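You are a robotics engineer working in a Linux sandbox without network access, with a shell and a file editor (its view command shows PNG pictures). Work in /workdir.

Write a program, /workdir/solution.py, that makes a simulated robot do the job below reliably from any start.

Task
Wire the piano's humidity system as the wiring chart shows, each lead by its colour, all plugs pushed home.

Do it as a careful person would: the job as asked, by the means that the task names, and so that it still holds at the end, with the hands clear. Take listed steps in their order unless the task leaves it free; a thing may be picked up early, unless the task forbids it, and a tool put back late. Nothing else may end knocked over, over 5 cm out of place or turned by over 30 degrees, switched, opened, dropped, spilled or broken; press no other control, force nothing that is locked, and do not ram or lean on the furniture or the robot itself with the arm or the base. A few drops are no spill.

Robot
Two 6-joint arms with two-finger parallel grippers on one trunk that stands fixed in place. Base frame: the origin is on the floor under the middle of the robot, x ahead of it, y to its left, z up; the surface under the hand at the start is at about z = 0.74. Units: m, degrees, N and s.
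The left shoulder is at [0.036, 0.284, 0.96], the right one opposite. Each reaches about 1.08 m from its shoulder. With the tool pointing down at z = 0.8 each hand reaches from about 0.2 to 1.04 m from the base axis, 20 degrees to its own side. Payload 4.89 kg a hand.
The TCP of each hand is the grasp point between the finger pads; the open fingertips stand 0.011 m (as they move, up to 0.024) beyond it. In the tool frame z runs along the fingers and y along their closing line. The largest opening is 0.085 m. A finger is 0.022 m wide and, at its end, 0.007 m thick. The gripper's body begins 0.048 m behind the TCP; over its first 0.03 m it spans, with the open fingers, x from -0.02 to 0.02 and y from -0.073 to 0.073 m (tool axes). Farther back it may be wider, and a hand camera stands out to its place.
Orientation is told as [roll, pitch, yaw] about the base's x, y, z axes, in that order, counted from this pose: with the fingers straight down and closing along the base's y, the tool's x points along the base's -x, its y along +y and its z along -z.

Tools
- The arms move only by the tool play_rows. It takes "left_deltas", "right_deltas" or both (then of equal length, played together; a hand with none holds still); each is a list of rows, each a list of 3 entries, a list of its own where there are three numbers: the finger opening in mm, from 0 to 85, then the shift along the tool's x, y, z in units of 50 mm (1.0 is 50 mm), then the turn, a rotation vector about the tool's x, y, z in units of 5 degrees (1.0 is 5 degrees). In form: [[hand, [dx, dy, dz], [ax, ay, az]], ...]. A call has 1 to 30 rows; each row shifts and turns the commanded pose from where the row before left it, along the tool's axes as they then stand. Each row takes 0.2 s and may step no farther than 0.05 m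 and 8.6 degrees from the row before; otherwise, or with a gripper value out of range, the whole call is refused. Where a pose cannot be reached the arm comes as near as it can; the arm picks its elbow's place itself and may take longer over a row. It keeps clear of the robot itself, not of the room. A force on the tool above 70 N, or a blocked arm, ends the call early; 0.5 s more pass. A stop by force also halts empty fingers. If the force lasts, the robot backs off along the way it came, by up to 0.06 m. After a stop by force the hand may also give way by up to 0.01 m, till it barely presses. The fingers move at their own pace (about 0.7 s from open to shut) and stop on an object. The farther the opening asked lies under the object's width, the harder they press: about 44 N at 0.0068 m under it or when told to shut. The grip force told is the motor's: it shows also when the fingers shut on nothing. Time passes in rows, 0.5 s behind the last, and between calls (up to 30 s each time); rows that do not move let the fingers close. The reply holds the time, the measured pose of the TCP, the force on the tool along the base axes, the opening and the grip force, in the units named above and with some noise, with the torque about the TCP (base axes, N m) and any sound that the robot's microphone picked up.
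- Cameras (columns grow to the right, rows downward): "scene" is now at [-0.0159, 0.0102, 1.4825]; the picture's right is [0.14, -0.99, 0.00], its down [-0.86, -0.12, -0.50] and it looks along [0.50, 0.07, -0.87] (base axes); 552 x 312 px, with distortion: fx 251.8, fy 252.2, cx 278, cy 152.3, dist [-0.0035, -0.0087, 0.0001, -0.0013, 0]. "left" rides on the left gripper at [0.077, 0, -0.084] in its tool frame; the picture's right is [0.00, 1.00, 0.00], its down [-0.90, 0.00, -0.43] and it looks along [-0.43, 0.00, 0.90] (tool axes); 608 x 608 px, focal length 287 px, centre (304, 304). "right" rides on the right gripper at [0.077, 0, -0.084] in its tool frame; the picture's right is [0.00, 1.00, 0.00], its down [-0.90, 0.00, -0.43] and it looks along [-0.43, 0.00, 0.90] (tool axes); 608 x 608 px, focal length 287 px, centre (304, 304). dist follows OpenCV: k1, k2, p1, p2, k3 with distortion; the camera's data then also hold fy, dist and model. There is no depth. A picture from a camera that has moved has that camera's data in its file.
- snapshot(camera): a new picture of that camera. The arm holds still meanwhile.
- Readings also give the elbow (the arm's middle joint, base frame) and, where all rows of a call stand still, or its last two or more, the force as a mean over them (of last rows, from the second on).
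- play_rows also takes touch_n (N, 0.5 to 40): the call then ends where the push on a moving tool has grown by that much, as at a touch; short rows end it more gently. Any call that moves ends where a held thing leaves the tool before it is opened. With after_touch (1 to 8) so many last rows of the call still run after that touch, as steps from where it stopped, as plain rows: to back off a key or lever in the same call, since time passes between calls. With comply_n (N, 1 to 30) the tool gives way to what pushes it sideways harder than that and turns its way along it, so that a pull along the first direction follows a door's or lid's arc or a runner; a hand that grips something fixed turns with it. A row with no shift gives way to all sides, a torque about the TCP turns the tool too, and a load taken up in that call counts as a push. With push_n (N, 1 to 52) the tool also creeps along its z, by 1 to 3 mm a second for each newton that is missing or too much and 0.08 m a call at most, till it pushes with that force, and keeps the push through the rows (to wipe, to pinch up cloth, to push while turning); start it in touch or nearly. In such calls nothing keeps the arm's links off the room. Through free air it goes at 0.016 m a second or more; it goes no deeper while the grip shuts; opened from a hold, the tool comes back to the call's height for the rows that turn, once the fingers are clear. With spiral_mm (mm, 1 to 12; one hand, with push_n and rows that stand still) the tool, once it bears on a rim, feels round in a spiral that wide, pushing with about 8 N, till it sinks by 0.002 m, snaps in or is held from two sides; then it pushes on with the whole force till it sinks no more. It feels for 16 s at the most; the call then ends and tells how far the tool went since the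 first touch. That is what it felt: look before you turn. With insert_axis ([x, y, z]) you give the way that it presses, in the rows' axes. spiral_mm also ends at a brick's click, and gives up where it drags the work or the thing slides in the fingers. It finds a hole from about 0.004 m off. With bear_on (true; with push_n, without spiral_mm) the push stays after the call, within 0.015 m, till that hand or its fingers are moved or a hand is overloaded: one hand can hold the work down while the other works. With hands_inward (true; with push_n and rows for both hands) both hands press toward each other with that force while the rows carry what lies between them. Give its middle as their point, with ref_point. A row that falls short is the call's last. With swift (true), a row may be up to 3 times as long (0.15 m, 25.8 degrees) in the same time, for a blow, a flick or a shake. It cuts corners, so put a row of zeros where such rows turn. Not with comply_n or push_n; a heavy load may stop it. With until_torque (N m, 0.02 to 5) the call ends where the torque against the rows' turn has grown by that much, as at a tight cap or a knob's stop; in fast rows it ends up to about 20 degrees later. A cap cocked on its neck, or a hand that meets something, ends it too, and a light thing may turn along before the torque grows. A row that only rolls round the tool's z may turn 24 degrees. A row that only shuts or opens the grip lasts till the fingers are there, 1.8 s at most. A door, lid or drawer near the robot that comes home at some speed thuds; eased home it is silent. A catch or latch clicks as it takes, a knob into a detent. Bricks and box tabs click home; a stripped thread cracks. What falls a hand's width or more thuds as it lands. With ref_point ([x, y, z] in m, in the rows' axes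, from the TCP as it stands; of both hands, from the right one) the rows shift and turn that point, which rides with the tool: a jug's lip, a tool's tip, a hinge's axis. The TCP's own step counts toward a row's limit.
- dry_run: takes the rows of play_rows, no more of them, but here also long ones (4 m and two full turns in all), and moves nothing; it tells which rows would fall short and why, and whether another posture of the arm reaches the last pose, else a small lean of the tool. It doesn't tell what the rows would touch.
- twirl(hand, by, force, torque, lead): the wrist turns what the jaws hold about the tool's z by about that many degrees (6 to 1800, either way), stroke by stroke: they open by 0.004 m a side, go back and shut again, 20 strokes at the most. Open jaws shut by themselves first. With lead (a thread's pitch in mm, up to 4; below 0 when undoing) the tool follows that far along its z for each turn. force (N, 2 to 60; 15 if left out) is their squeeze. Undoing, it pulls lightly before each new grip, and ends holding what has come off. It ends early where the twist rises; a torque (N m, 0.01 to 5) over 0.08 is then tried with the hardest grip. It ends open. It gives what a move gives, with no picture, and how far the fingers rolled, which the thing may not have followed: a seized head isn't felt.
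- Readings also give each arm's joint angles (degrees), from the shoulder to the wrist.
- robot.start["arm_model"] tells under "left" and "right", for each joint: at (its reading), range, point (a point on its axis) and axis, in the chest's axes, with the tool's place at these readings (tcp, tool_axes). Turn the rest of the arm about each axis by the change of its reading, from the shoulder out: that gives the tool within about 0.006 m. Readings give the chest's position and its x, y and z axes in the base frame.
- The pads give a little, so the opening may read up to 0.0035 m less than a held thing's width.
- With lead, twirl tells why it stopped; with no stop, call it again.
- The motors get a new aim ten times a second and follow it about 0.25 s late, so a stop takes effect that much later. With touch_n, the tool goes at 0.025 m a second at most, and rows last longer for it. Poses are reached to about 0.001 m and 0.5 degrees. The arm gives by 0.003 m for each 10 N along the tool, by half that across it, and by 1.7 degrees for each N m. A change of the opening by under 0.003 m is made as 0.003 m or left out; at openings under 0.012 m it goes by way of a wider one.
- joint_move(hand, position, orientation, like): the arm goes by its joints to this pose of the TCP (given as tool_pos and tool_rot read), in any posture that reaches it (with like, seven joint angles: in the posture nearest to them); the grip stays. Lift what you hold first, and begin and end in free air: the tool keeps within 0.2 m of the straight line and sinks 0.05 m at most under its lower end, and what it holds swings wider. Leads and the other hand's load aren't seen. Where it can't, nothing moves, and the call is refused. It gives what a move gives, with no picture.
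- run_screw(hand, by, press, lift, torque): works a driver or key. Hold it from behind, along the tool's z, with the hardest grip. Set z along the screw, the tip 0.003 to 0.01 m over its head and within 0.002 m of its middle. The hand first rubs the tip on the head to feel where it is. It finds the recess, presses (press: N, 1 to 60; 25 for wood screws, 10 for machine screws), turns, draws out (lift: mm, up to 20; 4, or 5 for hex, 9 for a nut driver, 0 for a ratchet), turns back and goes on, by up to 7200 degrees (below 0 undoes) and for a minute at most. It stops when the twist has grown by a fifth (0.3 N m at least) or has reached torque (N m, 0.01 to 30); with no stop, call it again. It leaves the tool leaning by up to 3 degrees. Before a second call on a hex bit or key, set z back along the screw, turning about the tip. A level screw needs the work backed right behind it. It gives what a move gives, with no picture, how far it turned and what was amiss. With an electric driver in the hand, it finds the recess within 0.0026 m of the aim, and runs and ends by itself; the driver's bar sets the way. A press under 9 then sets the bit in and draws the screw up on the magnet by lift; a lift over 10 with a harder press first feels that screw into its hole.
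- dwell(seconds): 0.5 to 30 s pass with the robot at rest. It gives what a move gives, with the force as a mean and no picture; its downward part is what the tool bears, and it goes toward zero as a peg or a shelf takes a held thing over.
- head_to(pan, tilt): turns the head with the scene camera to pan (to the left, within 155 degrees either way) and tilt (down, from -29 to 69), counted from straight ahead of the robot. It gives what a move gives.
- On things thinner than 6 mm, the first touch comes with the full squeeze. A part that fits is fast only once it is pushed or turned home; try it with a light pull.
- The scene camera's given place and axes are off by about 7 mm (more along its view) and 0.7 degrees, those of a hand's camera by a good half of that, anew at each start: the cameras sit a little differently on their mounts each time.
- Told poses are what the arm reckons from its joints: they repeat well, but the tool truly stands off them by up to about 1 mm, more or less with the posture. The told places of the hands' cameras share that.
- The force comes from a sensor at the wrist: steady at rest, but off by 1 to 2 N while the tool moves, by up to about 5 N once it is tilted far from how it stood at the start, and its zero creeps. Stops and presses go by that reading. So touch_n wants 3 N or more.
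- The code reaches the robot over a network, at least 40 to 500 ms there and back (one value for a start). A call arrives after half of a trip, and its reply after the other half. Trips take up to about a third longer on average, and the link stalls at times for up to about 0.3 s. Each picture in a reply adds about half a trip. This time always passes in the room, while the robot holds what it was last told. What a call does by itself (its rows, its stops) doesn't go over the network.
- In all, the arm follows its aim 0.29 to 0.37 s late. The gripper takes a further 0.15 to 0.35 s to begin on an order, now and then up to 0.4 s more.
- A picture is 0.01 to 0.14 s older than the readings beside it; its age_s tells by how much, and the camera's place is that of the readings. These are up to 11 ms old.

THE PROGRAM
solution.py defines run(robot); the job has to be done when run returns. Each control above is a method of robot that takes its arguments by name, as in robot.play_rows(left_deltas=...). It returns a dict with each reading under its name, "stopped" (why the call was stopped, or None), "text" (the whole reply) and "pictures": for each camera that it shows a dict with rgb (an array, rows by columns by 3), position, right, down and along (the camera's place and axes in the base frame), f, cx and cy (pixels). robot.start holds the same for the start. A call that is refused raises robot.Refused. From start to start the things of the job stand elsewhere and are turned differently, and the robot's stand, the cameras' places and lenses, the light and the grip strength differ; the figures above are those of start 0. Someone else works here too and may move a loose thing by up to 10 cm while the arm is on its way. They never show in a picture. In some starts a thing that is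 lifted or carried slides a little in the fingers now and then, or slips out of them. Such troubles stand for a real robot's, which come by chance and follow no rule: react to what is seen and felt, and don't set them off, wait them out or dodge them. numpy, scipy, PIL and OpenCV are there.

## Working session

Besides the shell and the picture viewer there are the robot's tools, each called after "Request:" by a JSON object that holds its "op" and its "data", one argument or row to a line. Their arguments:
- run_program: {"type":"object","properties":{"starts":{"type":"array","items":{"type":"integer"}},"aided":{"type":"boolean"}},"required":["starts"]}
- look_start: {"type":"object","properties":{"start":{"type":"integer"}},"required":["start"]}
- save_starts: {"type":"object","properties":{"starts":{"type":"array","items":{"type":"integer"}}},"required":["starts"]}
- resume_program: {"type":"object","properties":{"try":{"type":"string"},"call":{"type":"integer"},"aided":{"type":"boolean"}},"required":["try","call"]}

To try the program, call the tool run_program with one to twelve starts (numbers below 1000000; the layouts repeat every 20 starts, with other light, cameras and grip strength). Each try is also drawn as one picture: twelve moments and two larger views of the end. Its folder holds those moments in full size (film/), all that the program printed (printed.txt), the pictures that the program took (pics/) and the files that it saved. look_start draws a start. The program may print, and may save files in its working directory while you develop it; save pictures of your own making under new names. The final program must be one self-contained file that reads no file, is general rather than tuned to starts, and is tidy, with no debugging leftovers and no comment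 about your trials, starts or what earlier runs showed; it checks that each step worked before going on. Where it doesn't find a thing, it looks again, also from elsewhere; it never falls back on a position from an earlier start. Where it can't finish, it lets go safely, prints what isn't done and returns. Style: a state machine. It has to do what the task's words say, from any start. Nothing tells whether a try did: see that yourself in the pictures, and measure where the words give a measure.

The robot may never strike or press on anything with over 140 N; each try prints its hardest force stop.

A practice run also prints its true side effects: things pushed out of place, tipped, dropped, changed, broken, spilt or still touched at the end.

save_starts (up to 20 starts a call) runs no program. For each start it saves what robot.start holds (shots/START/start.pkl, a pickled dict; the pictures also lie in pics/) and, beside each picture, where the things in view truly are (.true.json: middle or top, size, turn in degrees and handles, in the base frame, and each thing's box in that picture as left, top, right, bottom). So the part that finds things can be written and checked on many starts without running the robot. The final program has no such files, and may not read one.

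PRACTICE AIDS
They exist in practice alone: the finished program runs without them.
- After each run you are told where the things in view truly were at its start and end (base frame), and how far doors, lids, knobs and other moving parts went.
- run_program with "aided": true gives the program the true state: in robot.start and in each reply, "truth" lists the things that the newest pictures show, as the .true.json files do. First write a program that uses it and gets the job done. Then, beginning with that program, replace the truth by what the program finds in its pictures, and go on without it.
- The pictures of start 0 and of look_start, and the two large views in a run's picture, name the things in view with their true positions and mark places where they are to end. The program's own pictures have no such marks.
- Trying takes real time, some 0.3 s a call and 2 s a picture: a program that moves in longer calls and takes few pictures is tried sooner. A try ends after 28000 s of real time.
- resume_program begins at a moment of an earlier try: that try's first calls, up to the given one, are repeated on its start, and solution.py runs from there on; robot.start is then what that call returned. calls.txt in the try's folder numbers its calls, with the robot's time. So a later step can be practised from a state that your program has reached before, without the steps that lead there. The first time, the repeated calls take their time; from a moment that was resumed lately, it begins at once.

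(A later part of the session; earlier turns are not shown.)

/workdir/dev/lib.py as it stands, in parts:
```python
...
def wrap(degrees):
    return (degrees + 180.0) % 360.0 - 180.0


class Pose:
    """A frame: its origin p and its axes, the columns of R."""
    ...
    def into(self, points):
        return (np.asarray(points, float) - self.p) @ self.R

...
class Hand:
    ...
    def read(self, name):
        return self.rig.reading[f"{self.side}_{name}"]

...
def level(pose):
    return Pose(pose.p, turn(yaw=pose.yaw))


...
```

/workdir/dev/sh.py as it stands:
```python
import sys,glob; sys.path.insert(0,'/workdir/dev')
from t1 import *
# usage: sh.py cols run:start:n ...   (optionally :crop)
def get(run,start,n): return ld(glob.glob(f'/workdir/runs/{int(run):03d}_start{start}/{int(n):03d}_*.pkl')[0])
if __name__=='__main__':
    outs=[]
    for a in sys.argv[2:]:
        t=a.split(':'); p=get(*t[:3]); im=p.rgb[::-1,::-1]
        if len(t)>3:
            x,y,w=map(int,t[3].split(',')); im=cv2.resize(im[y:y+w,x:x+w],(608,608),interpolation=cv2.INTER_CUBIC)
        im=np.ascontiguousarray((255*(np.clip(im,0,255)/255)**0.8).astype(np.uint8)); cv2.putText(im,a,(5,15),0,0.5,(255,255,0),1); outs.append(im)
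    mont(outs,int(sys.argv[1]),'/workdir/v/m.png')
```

```bash
cd /workdir; grep -B3 "FAIL in push" runs/014_start17/log.txt | cut -c1-250; cd dev; python - <<'EOF'
from sh import *
import re
for f in sorted(glob.glob('/workdir/runs/014_*/log.txt')):
    T=open(f).read(); s=re.search(r'start(\d+)',f)[1]
    for m in re.finditer(r'#(\d+)\] reach => SHIFT \w+ cord.*?shift => LET_GO.*?at \[(.*?)\].*?survey => \w+ (\w+) -> \S+ \((\S+) (\S+) \S+ y(\S+)',T,re.S):
        p=get(14,s,m[1]); P=Pose(*p.d['plug']); at=np.array(m[2].split(),float)
        if m[3]!=p.d['colour']: continue
        d=level(P).into(P.p+(at/1000-p.tool.p))[:2]*1000; q=level(P).into([float(m[4])/1000,float(m[5])/1000,0])[:2]*1000
        print(s,m[1],m[3],'grasp back %.0f'%(1000*np.linalg.norm((p.tool.p-P.p)[:2])),'tool',d.round(),'plug',q.round(),'dyaw %.0f'%wrap(float(m[6])-P.yaw), 'FAIL' if 'FAIL' in m[0] else '')
EOF
```

```text
   socket [ 0.   0.6 -0.5]
[435s c226 #64] insert => PUSH  (cpu 0.0)
   ! 439.1 ["stopped in row 15 (right hand): the force on the tool changed by as much as was asked; the commanded pose now lies on the row's line, as far along as the tool got"] (array([1.4, 0. , 0.1]), 0.016)
   FAIL in push line 1112 white body
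10 61 black grasp back 93 tool [-90. -27.] plug [-84. -13.] dyaw 15 
12 19 red grasp back 101 tool [-52. -34.] plug [-57.  -5.] dyaw 22 
13 14 red grasp back 47 tool [ -43. -112.] plug [ -29. -117.] dyaw -12 
13 35 yellow grasp back 52 tool [-76.  28.] plug [-74.  27.] dyaw -5 
14 24 yellow grasp back 58 tool [-54. -39.] plug [-57. -17.] dyaw 23 
14 55 red grasp back 42 tool [-45.  33.] plug [-42.  36.] dyaw 13 
19 26 black grasp back 172 tool [-91. -66.] plug [-99. -11.] dyaw 17 FAIL
2 35 red grasp back 72 tool [-35. -29.] plug [-33. -30.] dyaw -7 
2 38 red grasp back 53 tool [-41. -34.] plug [-39. -20.] dyaw -6 
2 50 black grasp back 67 tool [-60. -31.] plug [-57. -32.] dyaw -7 
2 94 red grasp back 121 tool [-52.  45.] plug [-55.  -4.] dyaw -17 
2 123 white grasp back 37 tool [-33.  75.] plug [-20.  91.] dyaw 34 FAIL
2 128 white grasp back 98 tool [-56. -17.] plug [-29. -12.] dyaw -27 
2 166 white grasp back 49 tool [-82.  37.] plug [-77.  42.] dyaw 9 
2 195 white grasp back 52 tool [-38. -15.] plug [-32. -10.] dyaw 0 
6 22 yellow grasp back 180 tool [-44.  85.] plug [-65.  22.] dyaw -38 
6 25 yellow grasp back 58 tool [-57.  31.] plug [-50.  23.] dyaw 12 
6 76 white grasp back 82 tool [-38. -50.] plug [-30. -43.] dyaw -3 
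6 82 white grasp back 58 tool [-38.  15.] plug [-34.   7.] dyaw -9 
8 29 red grasp back 42 tool [-44.  29.] plug [-44.  31.] dyaw -0 
9 42 red grasp back 42 tool [-44.  30.] plug [-43.  33.] dyaw 5 
```

```bash
cd /workdir; ls dev dev/parts runs | head -100; wc -l dev/parts/*.py; cat dev/build.sh; cat dev/x_dbg.py
```

```text
dev:
base.py
build.sh
cr.py
lg.sh
lib.py
mm.py
mont.py
parts
parts_v0
sh.py
t1.py
t10.py
t11.py
t12.py
t2.py
t3.py
t4.py
t5.py
t6.py
t7.py
t8.py
t9.py
tri.py
tv.py
x_cal.py
x_common.py
x_dbg.py
x_ins.py
x_pinch.py
x_reach.py
x_sv.py
x_views.py

dev/parts:
00_head.py
10_geom.py
15_robot.py
20_board.py
25_calib.py
30_leads.py
35_fit.py
40_plan.py
45_grasp.py
50_job.py

runs:
002_start1
003_start0
004_start0
005_start0
006_start0
006_start1
006_start2
006_start3
006_start7
006_start8
007_start1
008_start11
008_start14
008_start17
008_start4
008_start5
008_start6
008_start7
008_start9
009_start12
009_start13
009_start17
009_start6
010_start0
010_start1
011_start13
011_start14
011_start16
011_start17
011_start19
011_start5
011_start6
011_start7
012_start0
012_start1
012_start3
012_start4
012_start5
012_start7
013_start0
013_start1
013_start14
013_start16
013_start4
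013_start6
014_start10
014_start12
014_start13
014_start14
014_start17
014_start19
014_start2
014_start6
   52 dev/parts/00_head.py
  107 dev/parts/10_geom.py
  130 dev/parts/15_robot.py
   48 dev/parts/20_board.py
  125 dev/parts/25_calib.py
  123 dev/parts/30_leads.py
   91 dev/parts/35_fit.py
   64 dev/parts/40_plan.py
  106 dev/parts/45_grasp.py
  331 dev/parts/50_job.py
 1177 total
#!/bin/bash
cd /workdir; cat dev/parts/*.py > dev/lib.py
if [ -n "$1" ]; then cat dev/lib.py "$1" > solution.py; else cp dev/lib.py solution.py; fi


# ======== development hooks
import pickle, time, sys, traceback
DBG = {'n': 0, 'state': ''}
def extra(r):
    keys = ('clock', 'left_', 'right_', 'chest', 'head')
    return [l for l in r['text'].split('\n') if not l.startswith(keys) and 'joints allow' not in l]
def fmt(P):
    return '(%.1f %.1f %.1f y%.0f p%.1f)' % (*(P.p * 1000), P.yaw, -math.degrees(math.asin(P.R[2, 0])))
_look = Hand.look
def look(self):
    p = _look(self); J = DBG['job']; DBG['n'] += 1
    name = '%03d_%s_%s' % (DBG['n'], DBG['state'], J.colour)
    pk = lambda P: P and (P.p, P.R)
    pickle.dump(dict(rgb=p.rgb.astype(np.uint8), tool=pk(p.tool), cam=pk(p.camera), hidden=p.hidden, board=pk(self.frame), colour=J.colour, socket=J.socket,
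                     plug=pk(J.plug), held=pk(J.held), filled=set(J.filled), side=self.side, truth=DBG.get('truth')), open(name + '.pkl', 'wb'))
    return p
Hand.look = look
_fit = fit_plug
def fit_plug(pictures, colour, guess, *a, **k):
    P, q = _fit(pictures, colour, guess, *a, **k)
    d = guess.inverse() @ P
    if DBG['state'] != 'verify': print('   fit #%d' % DBG['n'], fmt(P), 'q%.2f' % q, 'd', fmt(d))
    else: DBG.setdefault('q', []).append(round(q, 2))
    return P, q
_pis = plug_in_socket
def plug_in_socket(pictures, name):
    DBG['q'] = []; P = _pis(pictures, name); print('   check', name, P and fmt(seated(name).inverse() @ P), DBG['q']); return P
_sock = find_socket
def find_socket(picture, board, name, *a):
    r = _sock(picture, board, name, *a)
    if DBG['state'] == 'insert': print('   socket', None if r is None else ((r - (0, SOCKET_Y[name], SOCKET_Z)) * 1000).round(1))
    return r
_play = Rig.play
def play(self, **k):
    r = _play(self, **k); e = extra(r); DBG['calls'] += 0
    J = DBG['job']
    if e and e != ['heard: snap']: print('   !', r['clock'], e, J.hand and (J.hand.force.round(1), J.hand.width))
    if 'push_n' in k and J.held: print('   plug at', fmt(J.hand.pose @ J.held), 'socket y', SOCKET_Y[J.socket] * 1000)
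    return r
Rig.play = play
class Spy:
    def __init__(s, robot): s.r = robot; s.start = robot.start; s.Refused = robot.Refused
    def __getattr__(s, name):
        def call(**k):
            DBG['calls'] += 1
            r = getattr(s.r, name)(**k)
            if name == 'snapshot': DBG['truth'] = r.get('truth')
            return r
        return call
def wrap_state(name):
    f = getattr(Job, name)
    def g(self):
        DBG['state'] = name; DBG['job'] = self
        t0 = time.process_time()
        nxt = f(self); h = self.hand
        info = ''
        if name == 'survey' and self.plug: info = '%s -> %s %s' % (self.colour, self.socket, fmt(self.plug))
        if name in ('inspect', 'reach') and self.grasp: info = '%s %s op%.0f cost %.2f cov %s low %.1f' % (h.side, self.grasp.kind, self.grasp.opening * 1000, self.grasp.cost, self.around.covered, lowest_point(self.grasp.tool, self.grasp.opening) * 1000)
        if name == 'reach': info += ' w%.1f off %s F %s' % (h.width * 1000, ((h.pose.p - self.grasp.tool.p) * 1000).round(1), h.force.round(1))
        if name == 'push': info += ' gap %.1f' % (self.gap() * 1000)
        if name in ('shift', 'carry', 'push'): info += ' w%.1f F %s at %s' % (h.width * 1000, h.force.round(1), (h.pose.p * 1000).round())
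        print('[%.0fs c%d #%d] %s => %s %s (cpu %.1f)' % (self.rig.reading['clock'], DBG['calls'], DBG['n'], name, nxt and nxt.name, info, time.process_time() - t0))
        return nxt
    setattr(Job, name, g)
for _s in State: wrap_state(_s.name.lower())
_fail = Job.fail
def fail(self, *a):
    print('   FAIL in', DBG['state'], 'line', sys._getframe(1).f_lineno, self.colour, self.grasp and self.grasp.kind); DBG['fails'].append('%s:%s:%s' % (DBG['state'], self.colour, self.grasp and self.grasp.kind))
    return _fail(self, *a)
Job.fail = fail
def run(robot):
    import io, contextlib
    DBG['calls'] = 0; DBG['fails'] = []
    with open('log.txt', 'w', buffering=1) as f, contextlib.redirect_stdout(f):
        J = Job(Spy(robot)); DBG['job'] = J
        try: J.run()
        except Exception: traceback.print_exc(file=f); DBG['fails'].append('CRASH')
    print('filled', len(J.filled), 'rounds', J.rounds, 'fails', dict(Counter(DBG['fails'])))
```

```bash
cd /workdir; cat dev/parts/00_head.py dev/parts/10_geom.py dev/parts/15_robot.py dev/parts/20_board.py dev/parts/25_calib.py
```

```text
"""Wire the piano's humidity system: five coloured leads, ten plugs, each pushed home."""
import math
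from collections import Counter
from dataclasses import dataclass, replace
from enum import Enum
from functools import lru_cache
from itertools import combinations, islice, product

import cv2
import numpy as np
from scipy.optimize import least_squares
from scipy.spatial.transform import Rotation

# ---------------------------------------------------------------- the job's things (metres)
TABLE_Z = 0.74

# The wiring chart: colour of the lead -> (humidistat socket, device).
CHART = {
    "white": ("1", "LIGHTS"),
    "black": ("2", "POWER"),
    "blue": ("3", "HUMIDIFIER"),
    "red": ("4", "HEATER"),
    "yellow": ("5", "SENSOR"),
}
COLOUR_OF = {name: colour for colour, names in CHART.items() for name in names}

# The board's frame has its origin on the table under socket 3; x points into the boxes.
SOCKET_Z = 0.042
SOCKET_Y = {"POWER": 0.275, "HEATER": 0.203, "LIGHTS": 0.134, "1": 0.064, "2": 0.032, "3": 0.0,
            "4": -0.032, "5": -0.064, "SENSOR": -0.132, "HUMIDIFIER": -0.2418}
BOXES = (  # right side, left side, top, rough colour of the front
    (0.245, 0.305, 0.075, (30, 30, 30)),
    (0.176, 0.231, 0.073, (125, 125, 130)),
    (0.107, 0.161, 0.099, (75, 50, 40)),
    (-0.085, 0.085, 0.099, (150, 143, 125)),
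    (-0.157, -0.107, 0.089, (85, 85, 88)),
    (-0.305, -0.175, 0.116, (45, 72, 100)),
)
PLINTH_TOP, PLINTH_LIP, PLINTH_HALF = 0.012, 0.008, 0.317
MAT_FRONT, MAT_RIGHT, MAT_LEFT = -0.275, -0.328, 0.374
NEIGHBOURS = (  # two corners each: the humidifier's rollers, the pedal box cover and its knob, the bottles
    ((0.03, -0.305, 0.0), (0.15, -0.175, 0.15)),
    ((-0.24, 0.382, 0.0), (0.035, 0.5, 0.02)),
    ((-0.15, 0.415, 0.0), (-0.055, 0.465, 0.056)),
    ((-0.26, -0.6, 0.0), (-0.08, -0.47, 0.125)),
)

# A plug's frame has its origin in the middle of the body; x points along the pin.
PLUG_RADIUS, PLUG_HALF_LENGTH, SLEEVE_END = 0.007, 0.013, -0.025
PLUG_WIDTH = {"white": 0.016, "black": 0.014, "blue": 0.014, "red": 0.014, "yellow": 0.014}
PIN_LENGTH = {"white": 0.013, "black": 0.01, "blue": 0.01, "red": 0.01, "yellow": 0.014}
CORD_LENGTH = 0.385


# ---------------------------------------------------------------- geometry
UP = np.array([0.0, 0.0, 1.0])
FINGERS_DOWN = np.diag([-1.0, 1.0, -1.0])


def turn(roll=0.0, pitch=0.0, yaw=0.0):
    return Rotation.from_euler("xyz", [roll, pitch, yaw], degrees=True).as_matrix()


def unit(v):
    return v / np.linalg.norm(v, axis=-1, keepdims=True)


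def wrap(degrees):
    return (degrees + 180.0) % 360.0 - 180.0


class Pose:
    """A frame: its origin p and its axes, the columns of R."""

    def __init__(self, p, R):
        self.p, self.R = np.array(p, float), np.array(R, float)

    def __matmul__(self, other):
        return Pose(self.out(other.p), self.R @ other.R)

    def out(self, points):
        return np.asarray(points, float) @ self.R.T + self.p

    def into(self, points):
        return (np.asarray(points, float) - self.p) @ self.R

    def inverse(self):
        return Pose(-self.p @ self.R, self.R.T)

    def shifted(self, by):
        return Pose(self.p + by, self.R)

    def nudged(self, six):
        """Shifted along and turned about its own axes (m, rad)."""
        return self @ Pose(six[:3], Rotation.from_rotvec(six[3:6]).as_matrix())

    def angle_to(self, other):
        return math.degrees(Rotation.from_matrix(self.R.T @ other.R).magnitude())

    @property
    def yaw(self):
        return math.degrees(math.atan2(self.R[1, 0], self.R[0, 0]))


def tool_pose(p, tilt=0.0, yaw=0.0):
    """The fingers point down and, by tilt, ahead; the hand's camera looks along yaw."""
    return Pose(p, turn(0.0, -tilt, yaw) @ FINGERS_DOWN)


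def fingertip_z(opening):
    """How far the fingertips stand beyond the TCP; they swing on a link of 57.5 mm."""
    return 0.011 - 0.044 + math.sqrt(0.0575 ** 2 - (opening / 2 - 0.0055) ** 2)


class Picture:
    """A picture and the camera's frame (x right, y down, z along the view)."""

    def __init__(self, data):
        self.rgb = np.asarray(data["rgb"], np.float32)
        axes = np.stack([data["right"], data["down"], data["along"]], axis=1)
        self.camera = Pose(data["position"], Rotation.from_matrix(axes).as_matrix())
        self.focal = np.array([data["f"], data.get("fy", data["f"])])
        self.centre = np.array([data["cx"], data["cy"]]) - 0.5
        self.radial = data.get("dist", (0.0, 0.0))[:2]
        self.tool = None
        self.hidden = np.zeros(self.rgb.shape[:2], np.uint8)

    def project(self, points, camera=None):
        q = (camera or self.camera).into(points)
        xy = q[..., :2] / np.maximum(q[..., 2:], 1e-4)
        r2 = np.minimum((xy ** 2).sum(-1, keepdims=True), 3.0)
        return xy * (1 + self.radial[0] * r2 + self.radial[1] * r2 ** 2) * self.focal + self.centre

    def ray(self, pixel):
        xy = (np.asarray(pixel, float) - self.centre) / self.focal
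        return np.concatenate([xy, np.ones_like(xy[..., :1])], -1) @ self.camera.R.T

    def sample(self, points):
        """Colours at a grid of points in space, and which of them the picture shows."""
        uv = self.project(points)
        return read_pixels(self.rgb, uv), read_pixels(self.hidden, uv, outside=1) == 0


def read_pixels(image, uv, outside=None):
    uv = np.clip(uv, -9999, 9999).astype(np.float32)
    if outside is None:
        return cv2.remap(image, uv, None, cv2.INTER_LINEAR, borderMode=cv2.BORDER_REPLICATE)
    return cv2.remap(image, uv, None, cv2.INTER_NEAREST, borderValue=outside)


def face_grid(ys, zs, x=0.0):
    y, z = np.meshgrid(ys, zs)
    return np.stack([np.full_like(y, x), y, z], -1)


def peak_offset(before, at, after):
    """Where a parabola through three samples has its top, relative to the middle one."""
    bend = before - 2 * at + after
    return np.clip(0.5 * (before - after) / np.where(bend < -1e-9, bend, -1e9), -0.5, 0.5)


# ---------------------------------------------------------------- the robot
SIDES = ("left", "right")
OUTWARD = {"left": 1.0, "right": -1.0}
CAMERA_MOUNT = Pose([0.0768, 0.0, -0.0846], turn(pitch=-25.5) @ turn(yaw=90))


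def gripper_parts(opening):
    """The gripper as convex parts, each a set of corners in the tool frame."""
    gap, tip = opening / 2, fingertip_z(opening)
    pad = [(gap, tip), (gap + 0.0075, tip), (gap + 0.0075, tip - 0.038), (gap, tip - 0.038)]
    back = [(gap + 0.007, tip - 0.004), (gap + 0.012, tip - 0.009), (gap + 0.016, tip - 0.04),
            (gap + 0.007, tip - 0.04)]
    links = [(gap + 0.002, tip - 0.04), (gap + 0.014, tip - 0.037), (gap + 0.031, tip - 0.047),
             (0.065 + 0.1 * opening, -0.06), (0.067 + 0.07 * opening, -0.1), (0.006, -0.1), (0.006, -0.07)]
    parts = [[(x, side * y, z) for y, z in outline for x in (-half, half)]
             for outline, half in ((pad, 0.011), (back, 0.008), (links, 0.0195)) for side in (1, -1)]
    parts.append([(0.038 * math.cos(a), 0.038 * math.sin(a), z)
                  for a in np.arange(12) * math.pi / 6 for z in (-0.062, -0.1)])
    return [np.array(part) for part in parts]


def waypoints(poses, step, swing):
    """The path cut into steps of at most that many metres and degrees, its start included."""
    points = [poses[0]]
    for a, b in zip(poses, poses[1:]):
        spin = Rotation.from_matrix(a.R.T @ b.R).as_rotvec()
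        count = max(1, math.ceil(np.linalg.norm(b.p - a.p) / step), math.ceil(a.angle_to(b) / swing))
        points += [Pose(a.p + (b.p - a.p) * share, a.R @ Rotation.from_rotvec(spin * share).as_matrix())
                   for share in np.arange(1, count + 1) / count]
    return points


class Hand:
    """One arm. Its poses and pictures are told in its working frame: the base's, later the board's."""

    def __init__(self, rig, side):
        self.rig, self.side = rig, side
        self.frame = Pose(np.zeros(3), np.eye(3))
        self.mount = CAMERA_MOUNT
        self.bias = np.zeros(3)
        self.opening = 0.085
        self.aim = self.pose

    def read(self, name):
        return self.rig.reading[f"{self.side}_{name}"]

    @property
    def pose(self):
        return self.frame.inverse() @ Pose(self.read("tool_pos") + self.bias,
                                           turn(*self.read("tool_rot")) @ FINGERS_DOWN)

    @property
    def force(self):
        return self.read("contact_force") @ self.frame.R

    @property
    def width(self):
        return self.read("width")

    @property
    def home(self):
        return self.frame.inverse() @ tool_pose([0.36, OUTWARD[self.side] * 0.6, 1.08])

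    def work_in(self, frame):
        self.aim, self.frame = frame.inverse() @ self.frame @ self.aim, frame

    def rows(self, points):
        steps = [a.inverse() @ b for a, b in zip(points, points[1:])]
        return {self.side + "_deltas": [
            [self.opening * 1000, (step.p / 0.05).tolist(),
             (Rotation.from_matrix(step.R).as_rotvec(degrees=True) / 5).tolist()] for step in steps]}

    def reaches(self, *path):
        rows = self.rows(waypoints([self.aim, *path], 0.25, 40.0))
        return "fall short" not in self.rig.robot.dry_run(**rows)["text"]

    def move(self, *path, **options):
        return self.rig.move({self: path}, **options)

    def hold_still(self, count=1, **options):
        return self.rig.play(**self.rows([self.aim] * (count + 1)), **options)

    def grip(self, opening):
        self.opening = opening
        self.hold_still()

    def look(self):
        """Takes a picture; further moves count from where that picture puts the tool."""
        picture = Picture(self.rig.robot.snapshot(camera=self.side)["pictures"][self.side])
        tool = picture.camera @ CAMERA_MOUNT.inverse()
        self.bias = tool.p - self.read("tool_pos")
        picture.tool = self.aim = self.frame.inverse() @ tool
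        picture.camera = picture.tool @ self.mount
        for part in gripper_parts(self.width):
            corners = np.clip(picture.project(part, self.mount), -3000, 3000)
            cv2.fillConvexPoly(picture.hidden, cv2.convexHull(corners.round().astype(np.int32)), 1)
        picture.hidden = cv2.dilate(picture.hidden, np.ones((5, 5), np.uint8))
        return picture


class Rig:
    """Both arms and the newest reading."""

    def __init__(self, robot):
        self.robot, self.reading = robot, robot.start
        self.hands = {side: Hand(self, side) for side in SIDES}

    def play(self, **arguments):
        self.reading = self.robot.play_rows(**arguments)
        return self.reading

    def move(self, paths, step=0.045, swing=8.0, **options):
        """Moves hands along their paths together. True if all of them got there."""
        points = {hand: waypoints([hand.aim, *path], step, swing) for hand, path in paths.items()}
        length = max(map(len, points.values())) + 1
        for first in range(0, length - 1, 30):
            rows = {}
            for hand, own in points.items():
                batch = (own + own[-1:] * (length - len(own)))[first:first + 31]
                rows.update(hand.rows(batch))
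                hand.aim = batch[-1]
            stopped = self.play(**rows, **options)["stopped"]
            if stopped or any(np.linalg.norm(hand.pose.p - hand.aim.p) > 0.012 or hand.pose.angle_to(hand.aim) > 4
                              for hand in paths):
                for hand in paths:
                    hand.aim = hand.pose
                return False
        return True


# ---------------------------------------------------------------- finding the board
def board_front(ys, zs):
    """A rough painting of the board's front; NaN where the background shows."""
    grid = face_grid(ys, zs)
    y, z = grid[..., 1], grid[..., 2]
    paint = np.full(grid.shape, np.nan, np.float32)
    paint[z < -0.006] = (105, 110, 115)
    paint[(z >= -0.006) & (z < PLINTH_TOP) & (abs(y) < PLINTH_HALF)] = (135, 105, 70)
    for right, left, top, colour in BOXES:
        across = (y > right) & (y < left)
        paint[across & (z >= PLINTH_TOP) & (z < top)] = colour
    return paint


def colour_features(rgb):
    log = np.log(np.maximum(rgb, 0) + 12.0)
    return np.stack([log.mean(-1), 2.5 * (log[..., 0] - log[..., 2])], -1)


def find_board(picture, xs, yaws, y_range, step=0.004):
    """Slide the painted front over the picture. Returns the best board frame and its match."""
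    zs = np.arange(-0.03, 0.116, step)
    half = int(0.33 / step)
    paint = board_front(np.arange(-half, half + 1) * step, zs)
    known = (~np.isnan(paint[..., 0])).astype(np.float32)
    model = colour_features(np.nan_to_num(paint)) * known[..., None]
    model = ((model - model.sum((0, 1)) / known.sum()) * known[..., None]).astype(np.float32)
    ys = np.arange(y_range[0] - half * step, y_range[1] + (half + 1) * step, step)
    best, match = None, -1.0
    for yaw in yaws:
        for x in xs:
            frame = Pose([x, 0.0, TABLE_Z], turn(yaw=yaw))
            rgb, seen = picture.sample(frame.out(face_grid(ys, zs)))
            if seen.mean() < 0.1:
                continue
            seen_features = colour_features(rgb).astype(np.float32)
            seen_features[~seen] = seen_features[seen].mean(0)
            overlap = cv2.matchTemplate(seen_features, model, cv2.TM_CCORR)[0]
            spread = cv2.matchTemplate((seen_features ** 2).sum(-1), known, cv2.TM_CCORR)[0]
            for channel in cv2.split(seen_features):
                spread -= cv2.matchTemplate(channel, known, cv2.TM_CCORR)[0] ** 2 / known.sum()
            score = overlap / np.sqrt(np.maximum(spread, 1.0) * (model ** 2).sum())
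            k = int(score.argmax())
            if score[k] > match:
                best, match = frame.shifted(frame.R[:, 1] * ys[k + half]), float(score[k])
    return best, match


def hole_outline(name, y, z):
    """Signed distance from the rim of a socket's hole."""
    if name in ("1", "LIGHTS"):
        return np.maximum(abs(y) - 0.0065, abs(z) - 0.0045)
    return np.hypot(y, z) - (0.0022 if name in ("5", "SENSOR") else 0.0032)


def rim_response(picture, board, name, reach, step=0.00025):
    """How well the socket's rim fits at each shift from its expected place on the front."""
    near = np.arange(-32, 33) * step
    distance = hole_outline(name, *np.meshgrid(near, near[8:-8])) / 0.0005
    kernel = distance * np.exp(-distance ** 2 / 2)
    kernel = np.where(kernel > 0, kernel / kernel[kernel > 0].sum(), kernel / -kernel[kernel < 0].sum())
    count = round(reach / step)
    wide = np.arange(-32 - count, 33 + count) * step
    rgb, seen = picture.sample(board.out(face_grid(wide + SOCKET_Y[name], wide[8:-8] + SOCKET_Z)))
    kernel = kernel.astype(np.float32)
    response = cv2.matchTemplate(np.log(rgb.mean(-1) + 15), kernel, cv2.TM_CCORR)
    covered = cv2.matchTemplate((~seen).astype(np.float32), abs(kernel), cv2.TM_CCORR) > 0.02
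    return np.where(covered, 0.0, response), (np.arange(2 * count + 1) - count) * step


def find_socket(picture, board, name, reach=0.003):
    """The socket's middle in the board's frame as this picture shows it, or None."""
    response, shifts = rim_response(picture, board, name, reach)
    i, j = np.unravel_index(response.argmax(), response.shape)
    if response[i, j] < 0.06 or min(i, j) < 1 or max(i, j) > len(shifts) - 2:
        return None
    if (response[i - 1:i + 2, j - 1:j + 2] == 0).any():
        return None
    step = shifts[1] - shifts[0]
    return np.array([0.0, SOCKET_Y[name] + shifts[j] + step * peak_offset(*response[i, j - 1:j + 2]),
                     SOCKET_Z + shifts[i] + step * peak_offset(*response[i - 1:i + 2, j])])


def socket_pixels(picture, board, reach):
    """Where the sockets are in a picture; the humidistat's row is found first, as a whole."""
    responses = [rim_response(picture, board, name, reach) for name in "12345"]
    total, shifts = sum(np.sqrt(np.maximum(r, 0)) for r, _ in responses), responses[0][1]
    i, j = np.unravel_index(total.argmax(), total.shape)
    board = board.nudged([0, shifts[j], shifts[i], 0, 0, 0])
    found = {name: find_socket(picture, board, name) for name in SOCKET_Y}
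    return {name: picture.project(board.out(at)) for name, at in found.items() if at is not None}


# ---------------------------------------------------------------- where a hand's camera sits
def edge_offsets(image, pixels, normals, reach):
    """For each pixel, how far along its normal the image rises most steeply, and how steeply."""
    offsets = np.arange(-reach, reach + 0.01, 0.5)
    tangents = normals[:, ::-1] * (1, -1)
    lines = pixels[:, None] + normals[:, None] * offsets[None, :, None]
    profile = sum(read_pixels(image, lines + side * tangents[:, None]) for side in (-1, 0, 1)) / 3
    slope = cv2.GaussianBlur(np.gradient(profile, axis=1) * 2, (5, 1), 1.0)
    k, rows = slope[:, 1:-1].argmax(1) + 1, np.arange(len(pixels))
    fine = peak_offset(slope[rows, k - 1], slope[rows, k], slope[rows, k + 1])
    return offsets[k] + 0.5 * fine, slope[rows, k]


def pad_outline(side, opening):
    """Points on the far and the lower edge of a finger pad, and the way that those edges run."""
    y, tip = side * (opening / 2 + 0.0002), fingertip_z(opening)
    far = [(-0.011, y, tip - back) for back in np.linspace(0.006, 0.033, 18)]
    low = [(x, y, tip) for x in np.linspace(-0.006, 0.007, 12)]
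    return np.array(far + low), np.array([(0, 0, side)] * len(far) + [(side, 0, 0)] * len(low), float)


def image_normals(picture, points, tangents, camera=None):
    pixels = picture.project(points, camera)
    along = unit(picture.project(points + 1e-4 * tangents, camera) - pixels)
    return pixels, along[:, ::-1] * (1, -1)


def pad_edges(pictures, mount, opening):
    """Edge points of both pads; in the mean of several views only the gripper stays sharp."""
    grey = np.log(np.mean([p.rgb for p in pictures], axis=(0, 3)) + 25).astype(np.float32)
    soft = cv2.GaussianBlur(grey, (0, 0), 1.0)
    shifts = np.stack(np.meshgrid(np.arange(-36, 37), np.arange(-36, 37)), -1).reshape(-1, 1, 2)
    found = []
    for side in (1, -1):
        points, tangents = pad_outline(side, opening)
        pixels, normals = image_normals(pictures[0], points, tangents, mount)
        rise = read_pixels(soft, pixels + shifts + 1.5 * normals) - read_pixels(soft, pixels + shifts - 1.5 * normals)
        pixels = pixels + shifts[np.tanh(rise / 0.5).sum(1).argmax()]
        offsets, _ = edge_offsets(grey, pixels, normals, 3.0)
        found.append((points, pixels + offsets[:, None] * normals, normals))
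    return [np.concatenate(part) for part in zip(*found)]


def fit_mount(pictures, opening, board=None, sightings=()):
    """The camera's place on the hand from the pads, and with sockets in sight the board's too.

    Returns the mount, the board and the median misfit in pixels."""
    points, pixels, normals = pad_edges(pictures, CAMERA_MOUNT, opening)

    def unpack(x):
        return CAMERA_MOUNT.nudged(x[:6]), board and board.nudged([*x[6:9], 0, 0, x[9]])

    def misfits(x):
        mount, frame = unpack(x)
        pads = ((pictures[0].project(points, mount) - pixels) * normals).sum(1)
        holes = [picture.project(frame.out([0, SOCKET_Y[name], SOCKET_Z]), picture.tool @ mount) - pixel
                 for picture, found in zip(pictures, sightings) for name, pixel in found.items()]
        return pads, np.ravel(holes)

    def residuals(x):
        pads, holes = misfits(x)
        return np.concatenate([pads / 0.25, holes / 0.3, x[:3] / 0.005, x[3:6] / 0.01, x[6:] / 0.1])

    x = least_squares(residuals, np.zeros(10), loss="soft_l1", x_scale=0.001).x
    return (*unpack(x), max(np.median(abs(m)) for m in misfits(x) if len(m)))


def calibrate(pictures, opening, board):
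    """Mount and board from a hand's views of the board's front, or None if they don't agree."""
    mount, _, _ = fit_mount(pictures, opening)
    for reach, fewest in ((0.016, 5), (0.016, 10), (0.004, 16)):
        for picture in pictures:
            picture.camera = picture.tool @ mount
        sightings = [socket_pixels(picture, board, reach) for picture in pictures]
        if sum(map(len, sightings)) < fewest:
            return None
        mount, board, misfit = fit_mount(pictures, opening, board, sightings)
    return (mount, board) if misfit < 0.4 else None
```

```bash
cd /workdir; cat dev/parts/30_leads.py dev/parts/35_fit.py dev/parts/40_plan.py
```

```text
# ---------------------------------------------------------------- seeing the leads from above
COLOURS = tuple(CHART)
CELL = 0.001


def ramp(value, low, high):
    return np.clip((value - low) / (high - low), 0.0, 1.0)


def likeness(rgb, table, brightness):
    """How much each pixel looks like each lead, 0 to 1, beside a table of that colour and brightness."""
    red, green, blue = np.moveaxis(np.log((rgb + 8) / (table + 8)), -1, 0)
    light = np.log((rgb.mean(-1) + 8) / (brightness + 8))
    grey = 1 - ramp(np.maximum(abs(red - blue - 0.1), abs(red - green)), 0.3, 0.45)
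    headroom = math.log(263 / (table.mean() + 8))
    bright, golden = min(0.36, 0.7 * headroom), min(0.46, headroom) + 0.45
    return {
        "red": ramp(red - green, 0.35, 0.6),
        "yellow": ramp(green - blue, 0.45 * golden, 0.7 * golden) * (1 - ramp(red - green, 0.45, 0.7)),
        "blue": ramp(blue - red, 0.35, 0.65),
        "white": ramp(light, 0.5 * bright, bright) * grey,
        "black": ramp(-light, 0.35, 0.6) * grey,
    }


class TopView:
    """A picture redrawn on the level of the lying plugs, a millimetre a cell, without the seated plugs."""

    def __init__(self, picture, filled):
        self.eye = picture.camera.p
        self.origin = np.array([MAT_FRONT, MAT_RIGHT - 0.1])
        x, y = np.meshgrid(np.arange(self.origin[0], -PLINTH_LIP, CELL), np.arange(self.origin[1], MAT_LEFT, CELL),
                           indexing="ij")
        self.points = np.stack([x, y, np.full_like(x, PLUG_RADIUS)], -1)
        rgb, self.seen = picture.sample(self.points)
        mat = self.seen & (y > MAT_RIGHT)
        table = np.median(rgb[mat], axis=0) if mat.any() else np.full(3, 110.0)
        grey = np.where(self.seen, rgb.mean(-1), table.mean()).astype(np.uint8)
        brightness = cv2.medianBlur(grey, 61).astype(np.float32)
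        for name in filled:
            corners = seated(name).out(list(product((-0.024, 0.013), (-0.009, 0.009), (-0.005, 0.005))))
            cells = (self.behind(corners)[:, :2] - self.origin) / CELL
            outline = cv2.convexHull(cells[:, ::-1].round().astype(np.int32))
            self.seen &= cv2.fillConvexPoly(np.ones(x.shape, np.uint8), outline, 0) > 0
        self.like = {colour: (layer * self.seen).astype(np.float32)
                     for colour, layer in likeness(rgb, table, brightness).items()}

    def behind(self, points):
        """Where raised points show on this view's level."""
        rays = points - self.eye
        return self.eye + rays * (PLUG_RADIUS - self.eye[2]) / rays[..., 2:]

    def at(self, layer, points):
        """A layer's values under points in space."""
        cells = (np.asarray(points)[..., :2] - self.origin) / CELL
        flat = read_pixels(np.asarray(layer, np.float32), cells.reshape(1, -1, 2)[..., ::-1], outside=0)
        return flat.reshape(cells.shape[:-1])

    def zone(self, plug, *strips):
        """The cells in strips along a plug's axis, each given by its back, its front and half its width."""
        along, across, _ = np.moveaxis(level(plug).into(self.points), -1, 0)
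        return np.any([(along > back) & (along < front) & (abs(across) < half) for back, front, half in strips], axis=0)


@lru_cache(maxsize=None)
def plug_stencil(front, yaw):
    """Weights round a lying plug: body and cord count for it; the same colour beside and ahead, against."""
    x, y = np.mgrid[-50:51, -50:51].astype(np.float32)
    cos, sin = math.cos(math.radians(yaw)), math.sin(math.radians(yaw))
    along, across = x * cos + y * sin, abs(y * cos - x * sin)
    stencil = np.zeros_like(x)
    for x0, x1, y0, y1, weight in ((-12, 12, 0, 6, 0.75), (-32, -14, 0, 2, 0.25), (-13, 13, 10, 13, -0.5),
                                   (-30, -17, 5.5, 9, -0.3), (front, front + 14, 0, 6, -0.5)):
        zone = (along >= x0) & (along <= x1) & (across >= y0) & (across <= y1)
        stencil += zone * np.float32(weight / zone.sum())
    return stencil


def find_plugs(view, colour):
    """Lying plugs of one colour: (score, pose), best first."""
    layer = view.like[colour]
    thick = cv2.blur(layer, (9, 9)) - 0.6 * cv2.blur(layer, (45, 45))
    found = []
    for _ in range(12):
        i, j = np.unravel_index(thick.argmax(), thick.shape)
        if thick[i, j] < 0.5:
            break
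        thick[max(i - 16, 0):i + 17, max(j - 16, 0):j + 17] = 0
        patch = np.pad(layer, 70)[i:i + 141, j:j + 141]
        scores = np.array([cv2.matchTemplate(patch, plug_stencil(28 if colour == "white" else 16, yaw), cv2.TM_CCORR)
                           for yaw in range(0, 360, 6)])
        k, a, b = np.unravel_index(scores.argmax(), scores.shape)
        place = view.origin + CELL * np.array([i + a - 20, j + b - 20])
        found.append((float(scores.max()), Pose([*place, PLUG_RADIUS], turn(yaw=6 * k))))
    distinct = []
    for score, pose in sorted(found, key=lambda item: -item[0]):
        if score > 0.5 and all(np.linalg.norm(pose.p - other.p) > 0.013 for _, other in distinct):
            distinct.append((score, pose))
    return distinct


def trace_cord(view, colour, start, length):
    """Follows a cord backward from a pose on it, under other cords too. Poses where it shows, facing the start."""
    layer = np.maximum(view.like[colour], 0.35 * np.max(list(view.like.values()), axis=0))
    bends, ahead = np.arange(-42, 43, 6), np.linspace(0.003, 0.016, 14)[:, None]
    trace = [start]
    while len(trace) * 0.005 < length:
        turned = [trace[-1] @ Pose(np.zeros(3), turn(yaw=bend)) for bend in bends]
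        scores = view.at(layer, [pose.p - ahead * pose.R[:, 0] for pose in turned]).mean(1)
        scores = cv2.blur(scores[None], (3, 1))[0] - 0.001 * abs(bends)
        if scores.max() < 0.2:
            break
        trace.append(turned[scores.argmax()].nudged([-0.005, 0, 0, 0, 0, 0]))
    return [pose for pose in trace[1:] if view.at(view.like[colour], pose.p) > 0.5]


def cord_end(view, name):
    """Where the cord from the plug in this socket is last seen, as the pose of a plug lying there."""
    start = Pose(view.behind(seated(name).out([SLEEVE_END, 0, 0])), np.eye(3))
    trace = trace_cord(view, COLOUR_OF[name], start, CORD_LENGTH)
    return trace[-1] @ Pose([SLEEVE_END, 0, 0], turn(yaw=180)) if len(trace) > 30 else None


# ---------------------------------------------------------------- a plug's pose in space
CONTRAST = {"white": (0.35, 0.35, 0.3), "black": (-0.5, -0.5, -0.5), "blue": (-0.7, 0.0, 0.7),
            "red": (0.6, -0.6, 0.0), "yellow": (0.35, 0.35, -0.7)}


@lru_cache(maxsize=None)
def plug_parts(colour):
    """Body, sleeve, the first bit of cord and the pin, as convex sets of corners in the plug's frame."""
    def tube(*sections):
        return np.array([(x, r * math.cos(a), r * math.sin(a))
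                         for x, r in sections for a in np.arange(20) * math.pi / 10])

    def box(back, front, y, z):
        return np.array(list(product((back, front), (-y, y), (-z, z))))

    half, tip = PLUG_HALF_LENGTH, PLUG_HALF_LENGTH + PIN_LENGTH[colour]
    if colour == "white":
        faces = np.array([0.0131, 0.00785, 0.0066]) - 0.0013 * (1 - np.eye(3))
        body, pin = np.concatenate([box(-x, x, y, z) for x, y, z in faces]), box(half, tip, 0.0065, 0.0045)
    else:
        body = tube((-half, 0.0059), (0.0009 - half, 0.00675), (half - 0.0009, 0.00675), (half, 0.0059))
        pin = tube((half, 0.002), (tip, 0.002))
    return body, tube((-half, 0.0044), (SLEEVE_END, 0.00265)), tube((SLEEVE_END, 0.003), (-0.035, 0.003)), pin


def plug_outline(picture, plug, colour):
    """Points of the plug, in its frame, on the outline of body and sleeve; and the way inward in the picture."""
    parts = plug_parts(colour)
    corners = [picture.project(plug.out(part)).astype(np.float32) for part in parts]
    hulls = [cv2.convexHull(own, returnPoints=False)[:, 0] for own in corners]
    points, normals = [], []
    for k in (0, 1):
        others = [corners[n][hulls[n]] for n in range(4) if n != k and (n < 3 or colour == "white")]
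        for a, b in zip(hulls[k], np.roll(hulls[k], -1)):
            edge = corners[k][b] - corners[k][a]
            count = max(1, round(np.linalg.norm(edge) / 2))
            for share in (np.arange(count) + 0.5) / count:
                pixel = (corners[k][a] + share * edge).tolist()
                if all(cv2.pointPolygonTest(other, pixel, True) < -1.0 for other in others):
                    points.append(parts[k][a] + share * (parts[k][b] - parts[k][a]))
                    normals.append(unit(edge)[::-1] * (-1, 1))
    return np.reshape(points, (-1, 3)), np.reshape(normals, (-1, 2))


def plug_edges(picture, plug, colour, reach):
    """The outline's visible points, the edges found near them, their normals and which edges are clear."""
    points, normals = plug_outline(picture, plug, colour)
    pixels = picture.project(plug.out(points))
    shown = read_pixels(picture.hidden, pixels[None], outside=1)[0] == 0
    points, normals, pixels = points[shown], normals[shown], pixels[shown]
    if len(points) < 8:
        return np.zeros((0, 3)), np.zeros((0, 2)), np.zeros((0, 2)), np.zeros(0, bool)
    image = picture.rgb @ np.array(CONTRAST[colour], np.float32)
    offsets, slopes = edge_offsets(image, pixels, normals, reach)
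    clear = (slopes > 0.035 * np.median(picture.rgb[picture.hidden == 0][::50])) & (abs(offsets) < reach - 0.6)
    return points, pixels + offsets[:, None] * normals, normals, clear


def fit_plug(pictures, colour, guess, spread, reaches=(7.0, 4.0, 2.5)):
    """Fits the plug's outline to pictures. The spread tells how far it may be from the guess
    (along, across, up in m; pitch, yaw in degrees). Returns its pose and the share of the outline
    that fits, in the picture where that is least."""
    sigma = np.array([*spread[:3], *np.radians(spread[3:])])

    def pose(x):
        x = x * sigma
        return guess.nudged([*x[:3], 0.0, *x[3:]])

    def misfits(x, edges):
        return [((picture.project(pose(x).out(points)) - pixels) * normals).sum(1)
                for picture, (points, pixels, normals, _) in zip(pictures, edges)]

    def residuals(x, edges):
        off = np.concatenate([misfit[edge[3]] for misfit, edge in zip(misfits(x, edges), edges)])
        return np.concatenate([0.7 * np.sign(off) * np.sqrt(np.log1p(off ** 2)), x])

    x = np.zeros(5)
    for reach in reaches:
        edges = [plug_edges(picture, pose(x), colour, reach) for picture in pictures]
        x = least_squares(residuals, x, args=(edges,), max_nfev=20).x
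    fitting = [(abs(misfit) < 1.3) & edge[3] for misfit, edge in zip(misfits(x, edges), edges)]
    return pose(x), min(float(own.mean()) if len(own) else 0.0 for own in fitting)


def plug_in_socket(pictures, name):
    """The pose of the plug that sticks in this socket, home or not; None if there is none."""
    plug, fit = max((fit_plug(pictures, COLOUR_OF[name], seated(name, gap), (0.003, 0.001, 0.001, 4, 3))
                     for gap in (0.0, 0.005, 0.01)), key=lambda result: result[1])
    return plug if fit > 0.5 else None


# ---------------------------------------------------------------- keeping clear
SAFE_Z = 0.135  # fingertips above this pass over everything near the board's front


@lru_cache(maxsize=None)
def gripper_cloud(opening):
    """Points all over the gripper, its camera and the wrist, in the tool frame."""
    camera = np.array(list(product((0.03, 0.1), (-0.025, 0.025), (-0.125, -0.075))))
    wrist = np.array([(0.045 * math.cos(a), 0.045 * math.sin(a), z)
                      for a in np.arange(8) * math.pi / 4 for z in (-0.1, -0.2)])
    shares = np.linspace(0, 1, 6)[:, None]
    return np.concatenate([a + (b - a) * shares for part in (*gripper_parts(opening), camera, wrist)
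                           for a, b in combinations(part, 2)])


def obstacles(filled):
    """What stands on the table, with the plugs in these sockets: the low and the high corners of blocks."""
    blocks = [((0.0, right, 0.0), (0.15, left, top)) for right, left, top, _ in BOXES]
    blocks.append(((-PLINTH_LIP, -PLINTH_HALF, 0.0), (0.15, PLINTH_HALF, PLINTH_TOP)))
    blocks += [((-0.038, SOCKET_Y[name] - 0.008, 0.0), (0.0, SOCKET_Y[name] + 0.008, SOCKET_Z + PLUG_RADIUS))
               for name in filled]
    return np.array(blocks + list(NEIGHBOURS)).swapaxes(0, 1)


def clearance(tool, opening, blocks):
    points = tool.out(gripper_cloud(opening))
    near = np.all((blocks[0] < points.max(0) + 0.02) & (blocks[1] > points.min(0) - 0.02), axis=1)
    points = points[points[:, 2] < 0.17, None]
    return np.maximum(blocks[0][near] - points, points - blocks[1][near]).max(-1).min(initial=0.02)


def lowest_point(tool, opening):
    return tool.out(np.concatenate(gripper_parts(opening)[:2]))[:, 2].min()


def tips_at(point, tilt, yaw, opening=0.014):
    """The tool pose that has the middle between the fingertips at this point."""
    return tool_pose(point, tilt, yaw).nudged([0, 0, -fingertip_z(opening), 0, 0, 0])


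def camera_over(x, y, height, tilt=-12.0):
    """The tool pose that has the hand's camera at this place, looking nearly straight down."""
    tool = tool_pose([x, y, height], tilt)
    return tool.shifted(-tool.R @ CAMERA_MOUNT.p)


def tool_yaw(tool):
    return wrap(math.degrees(math.atan2(tool.R[1, 1], tool.R[0, 1])) - 90)


def level(pose):
    return Pose(pose.p, turn(yaw=pose.yaw))


def above(tool):
    """The pose straight over this one with the fingers at a safe height."""
    return tool.shifted(max(0.0, SAFE_Z - lowest_point(tool, 0.026)) * UP)


def seated(name, gap=0.0):
    """The pose of a plug in line with a socket, with that gap between its body and the front."""
    return Pose([-PLUG_HALF_LENGTH - gap, SOCKET_Y[name], SOCKET_Z], np.eye(3))
```

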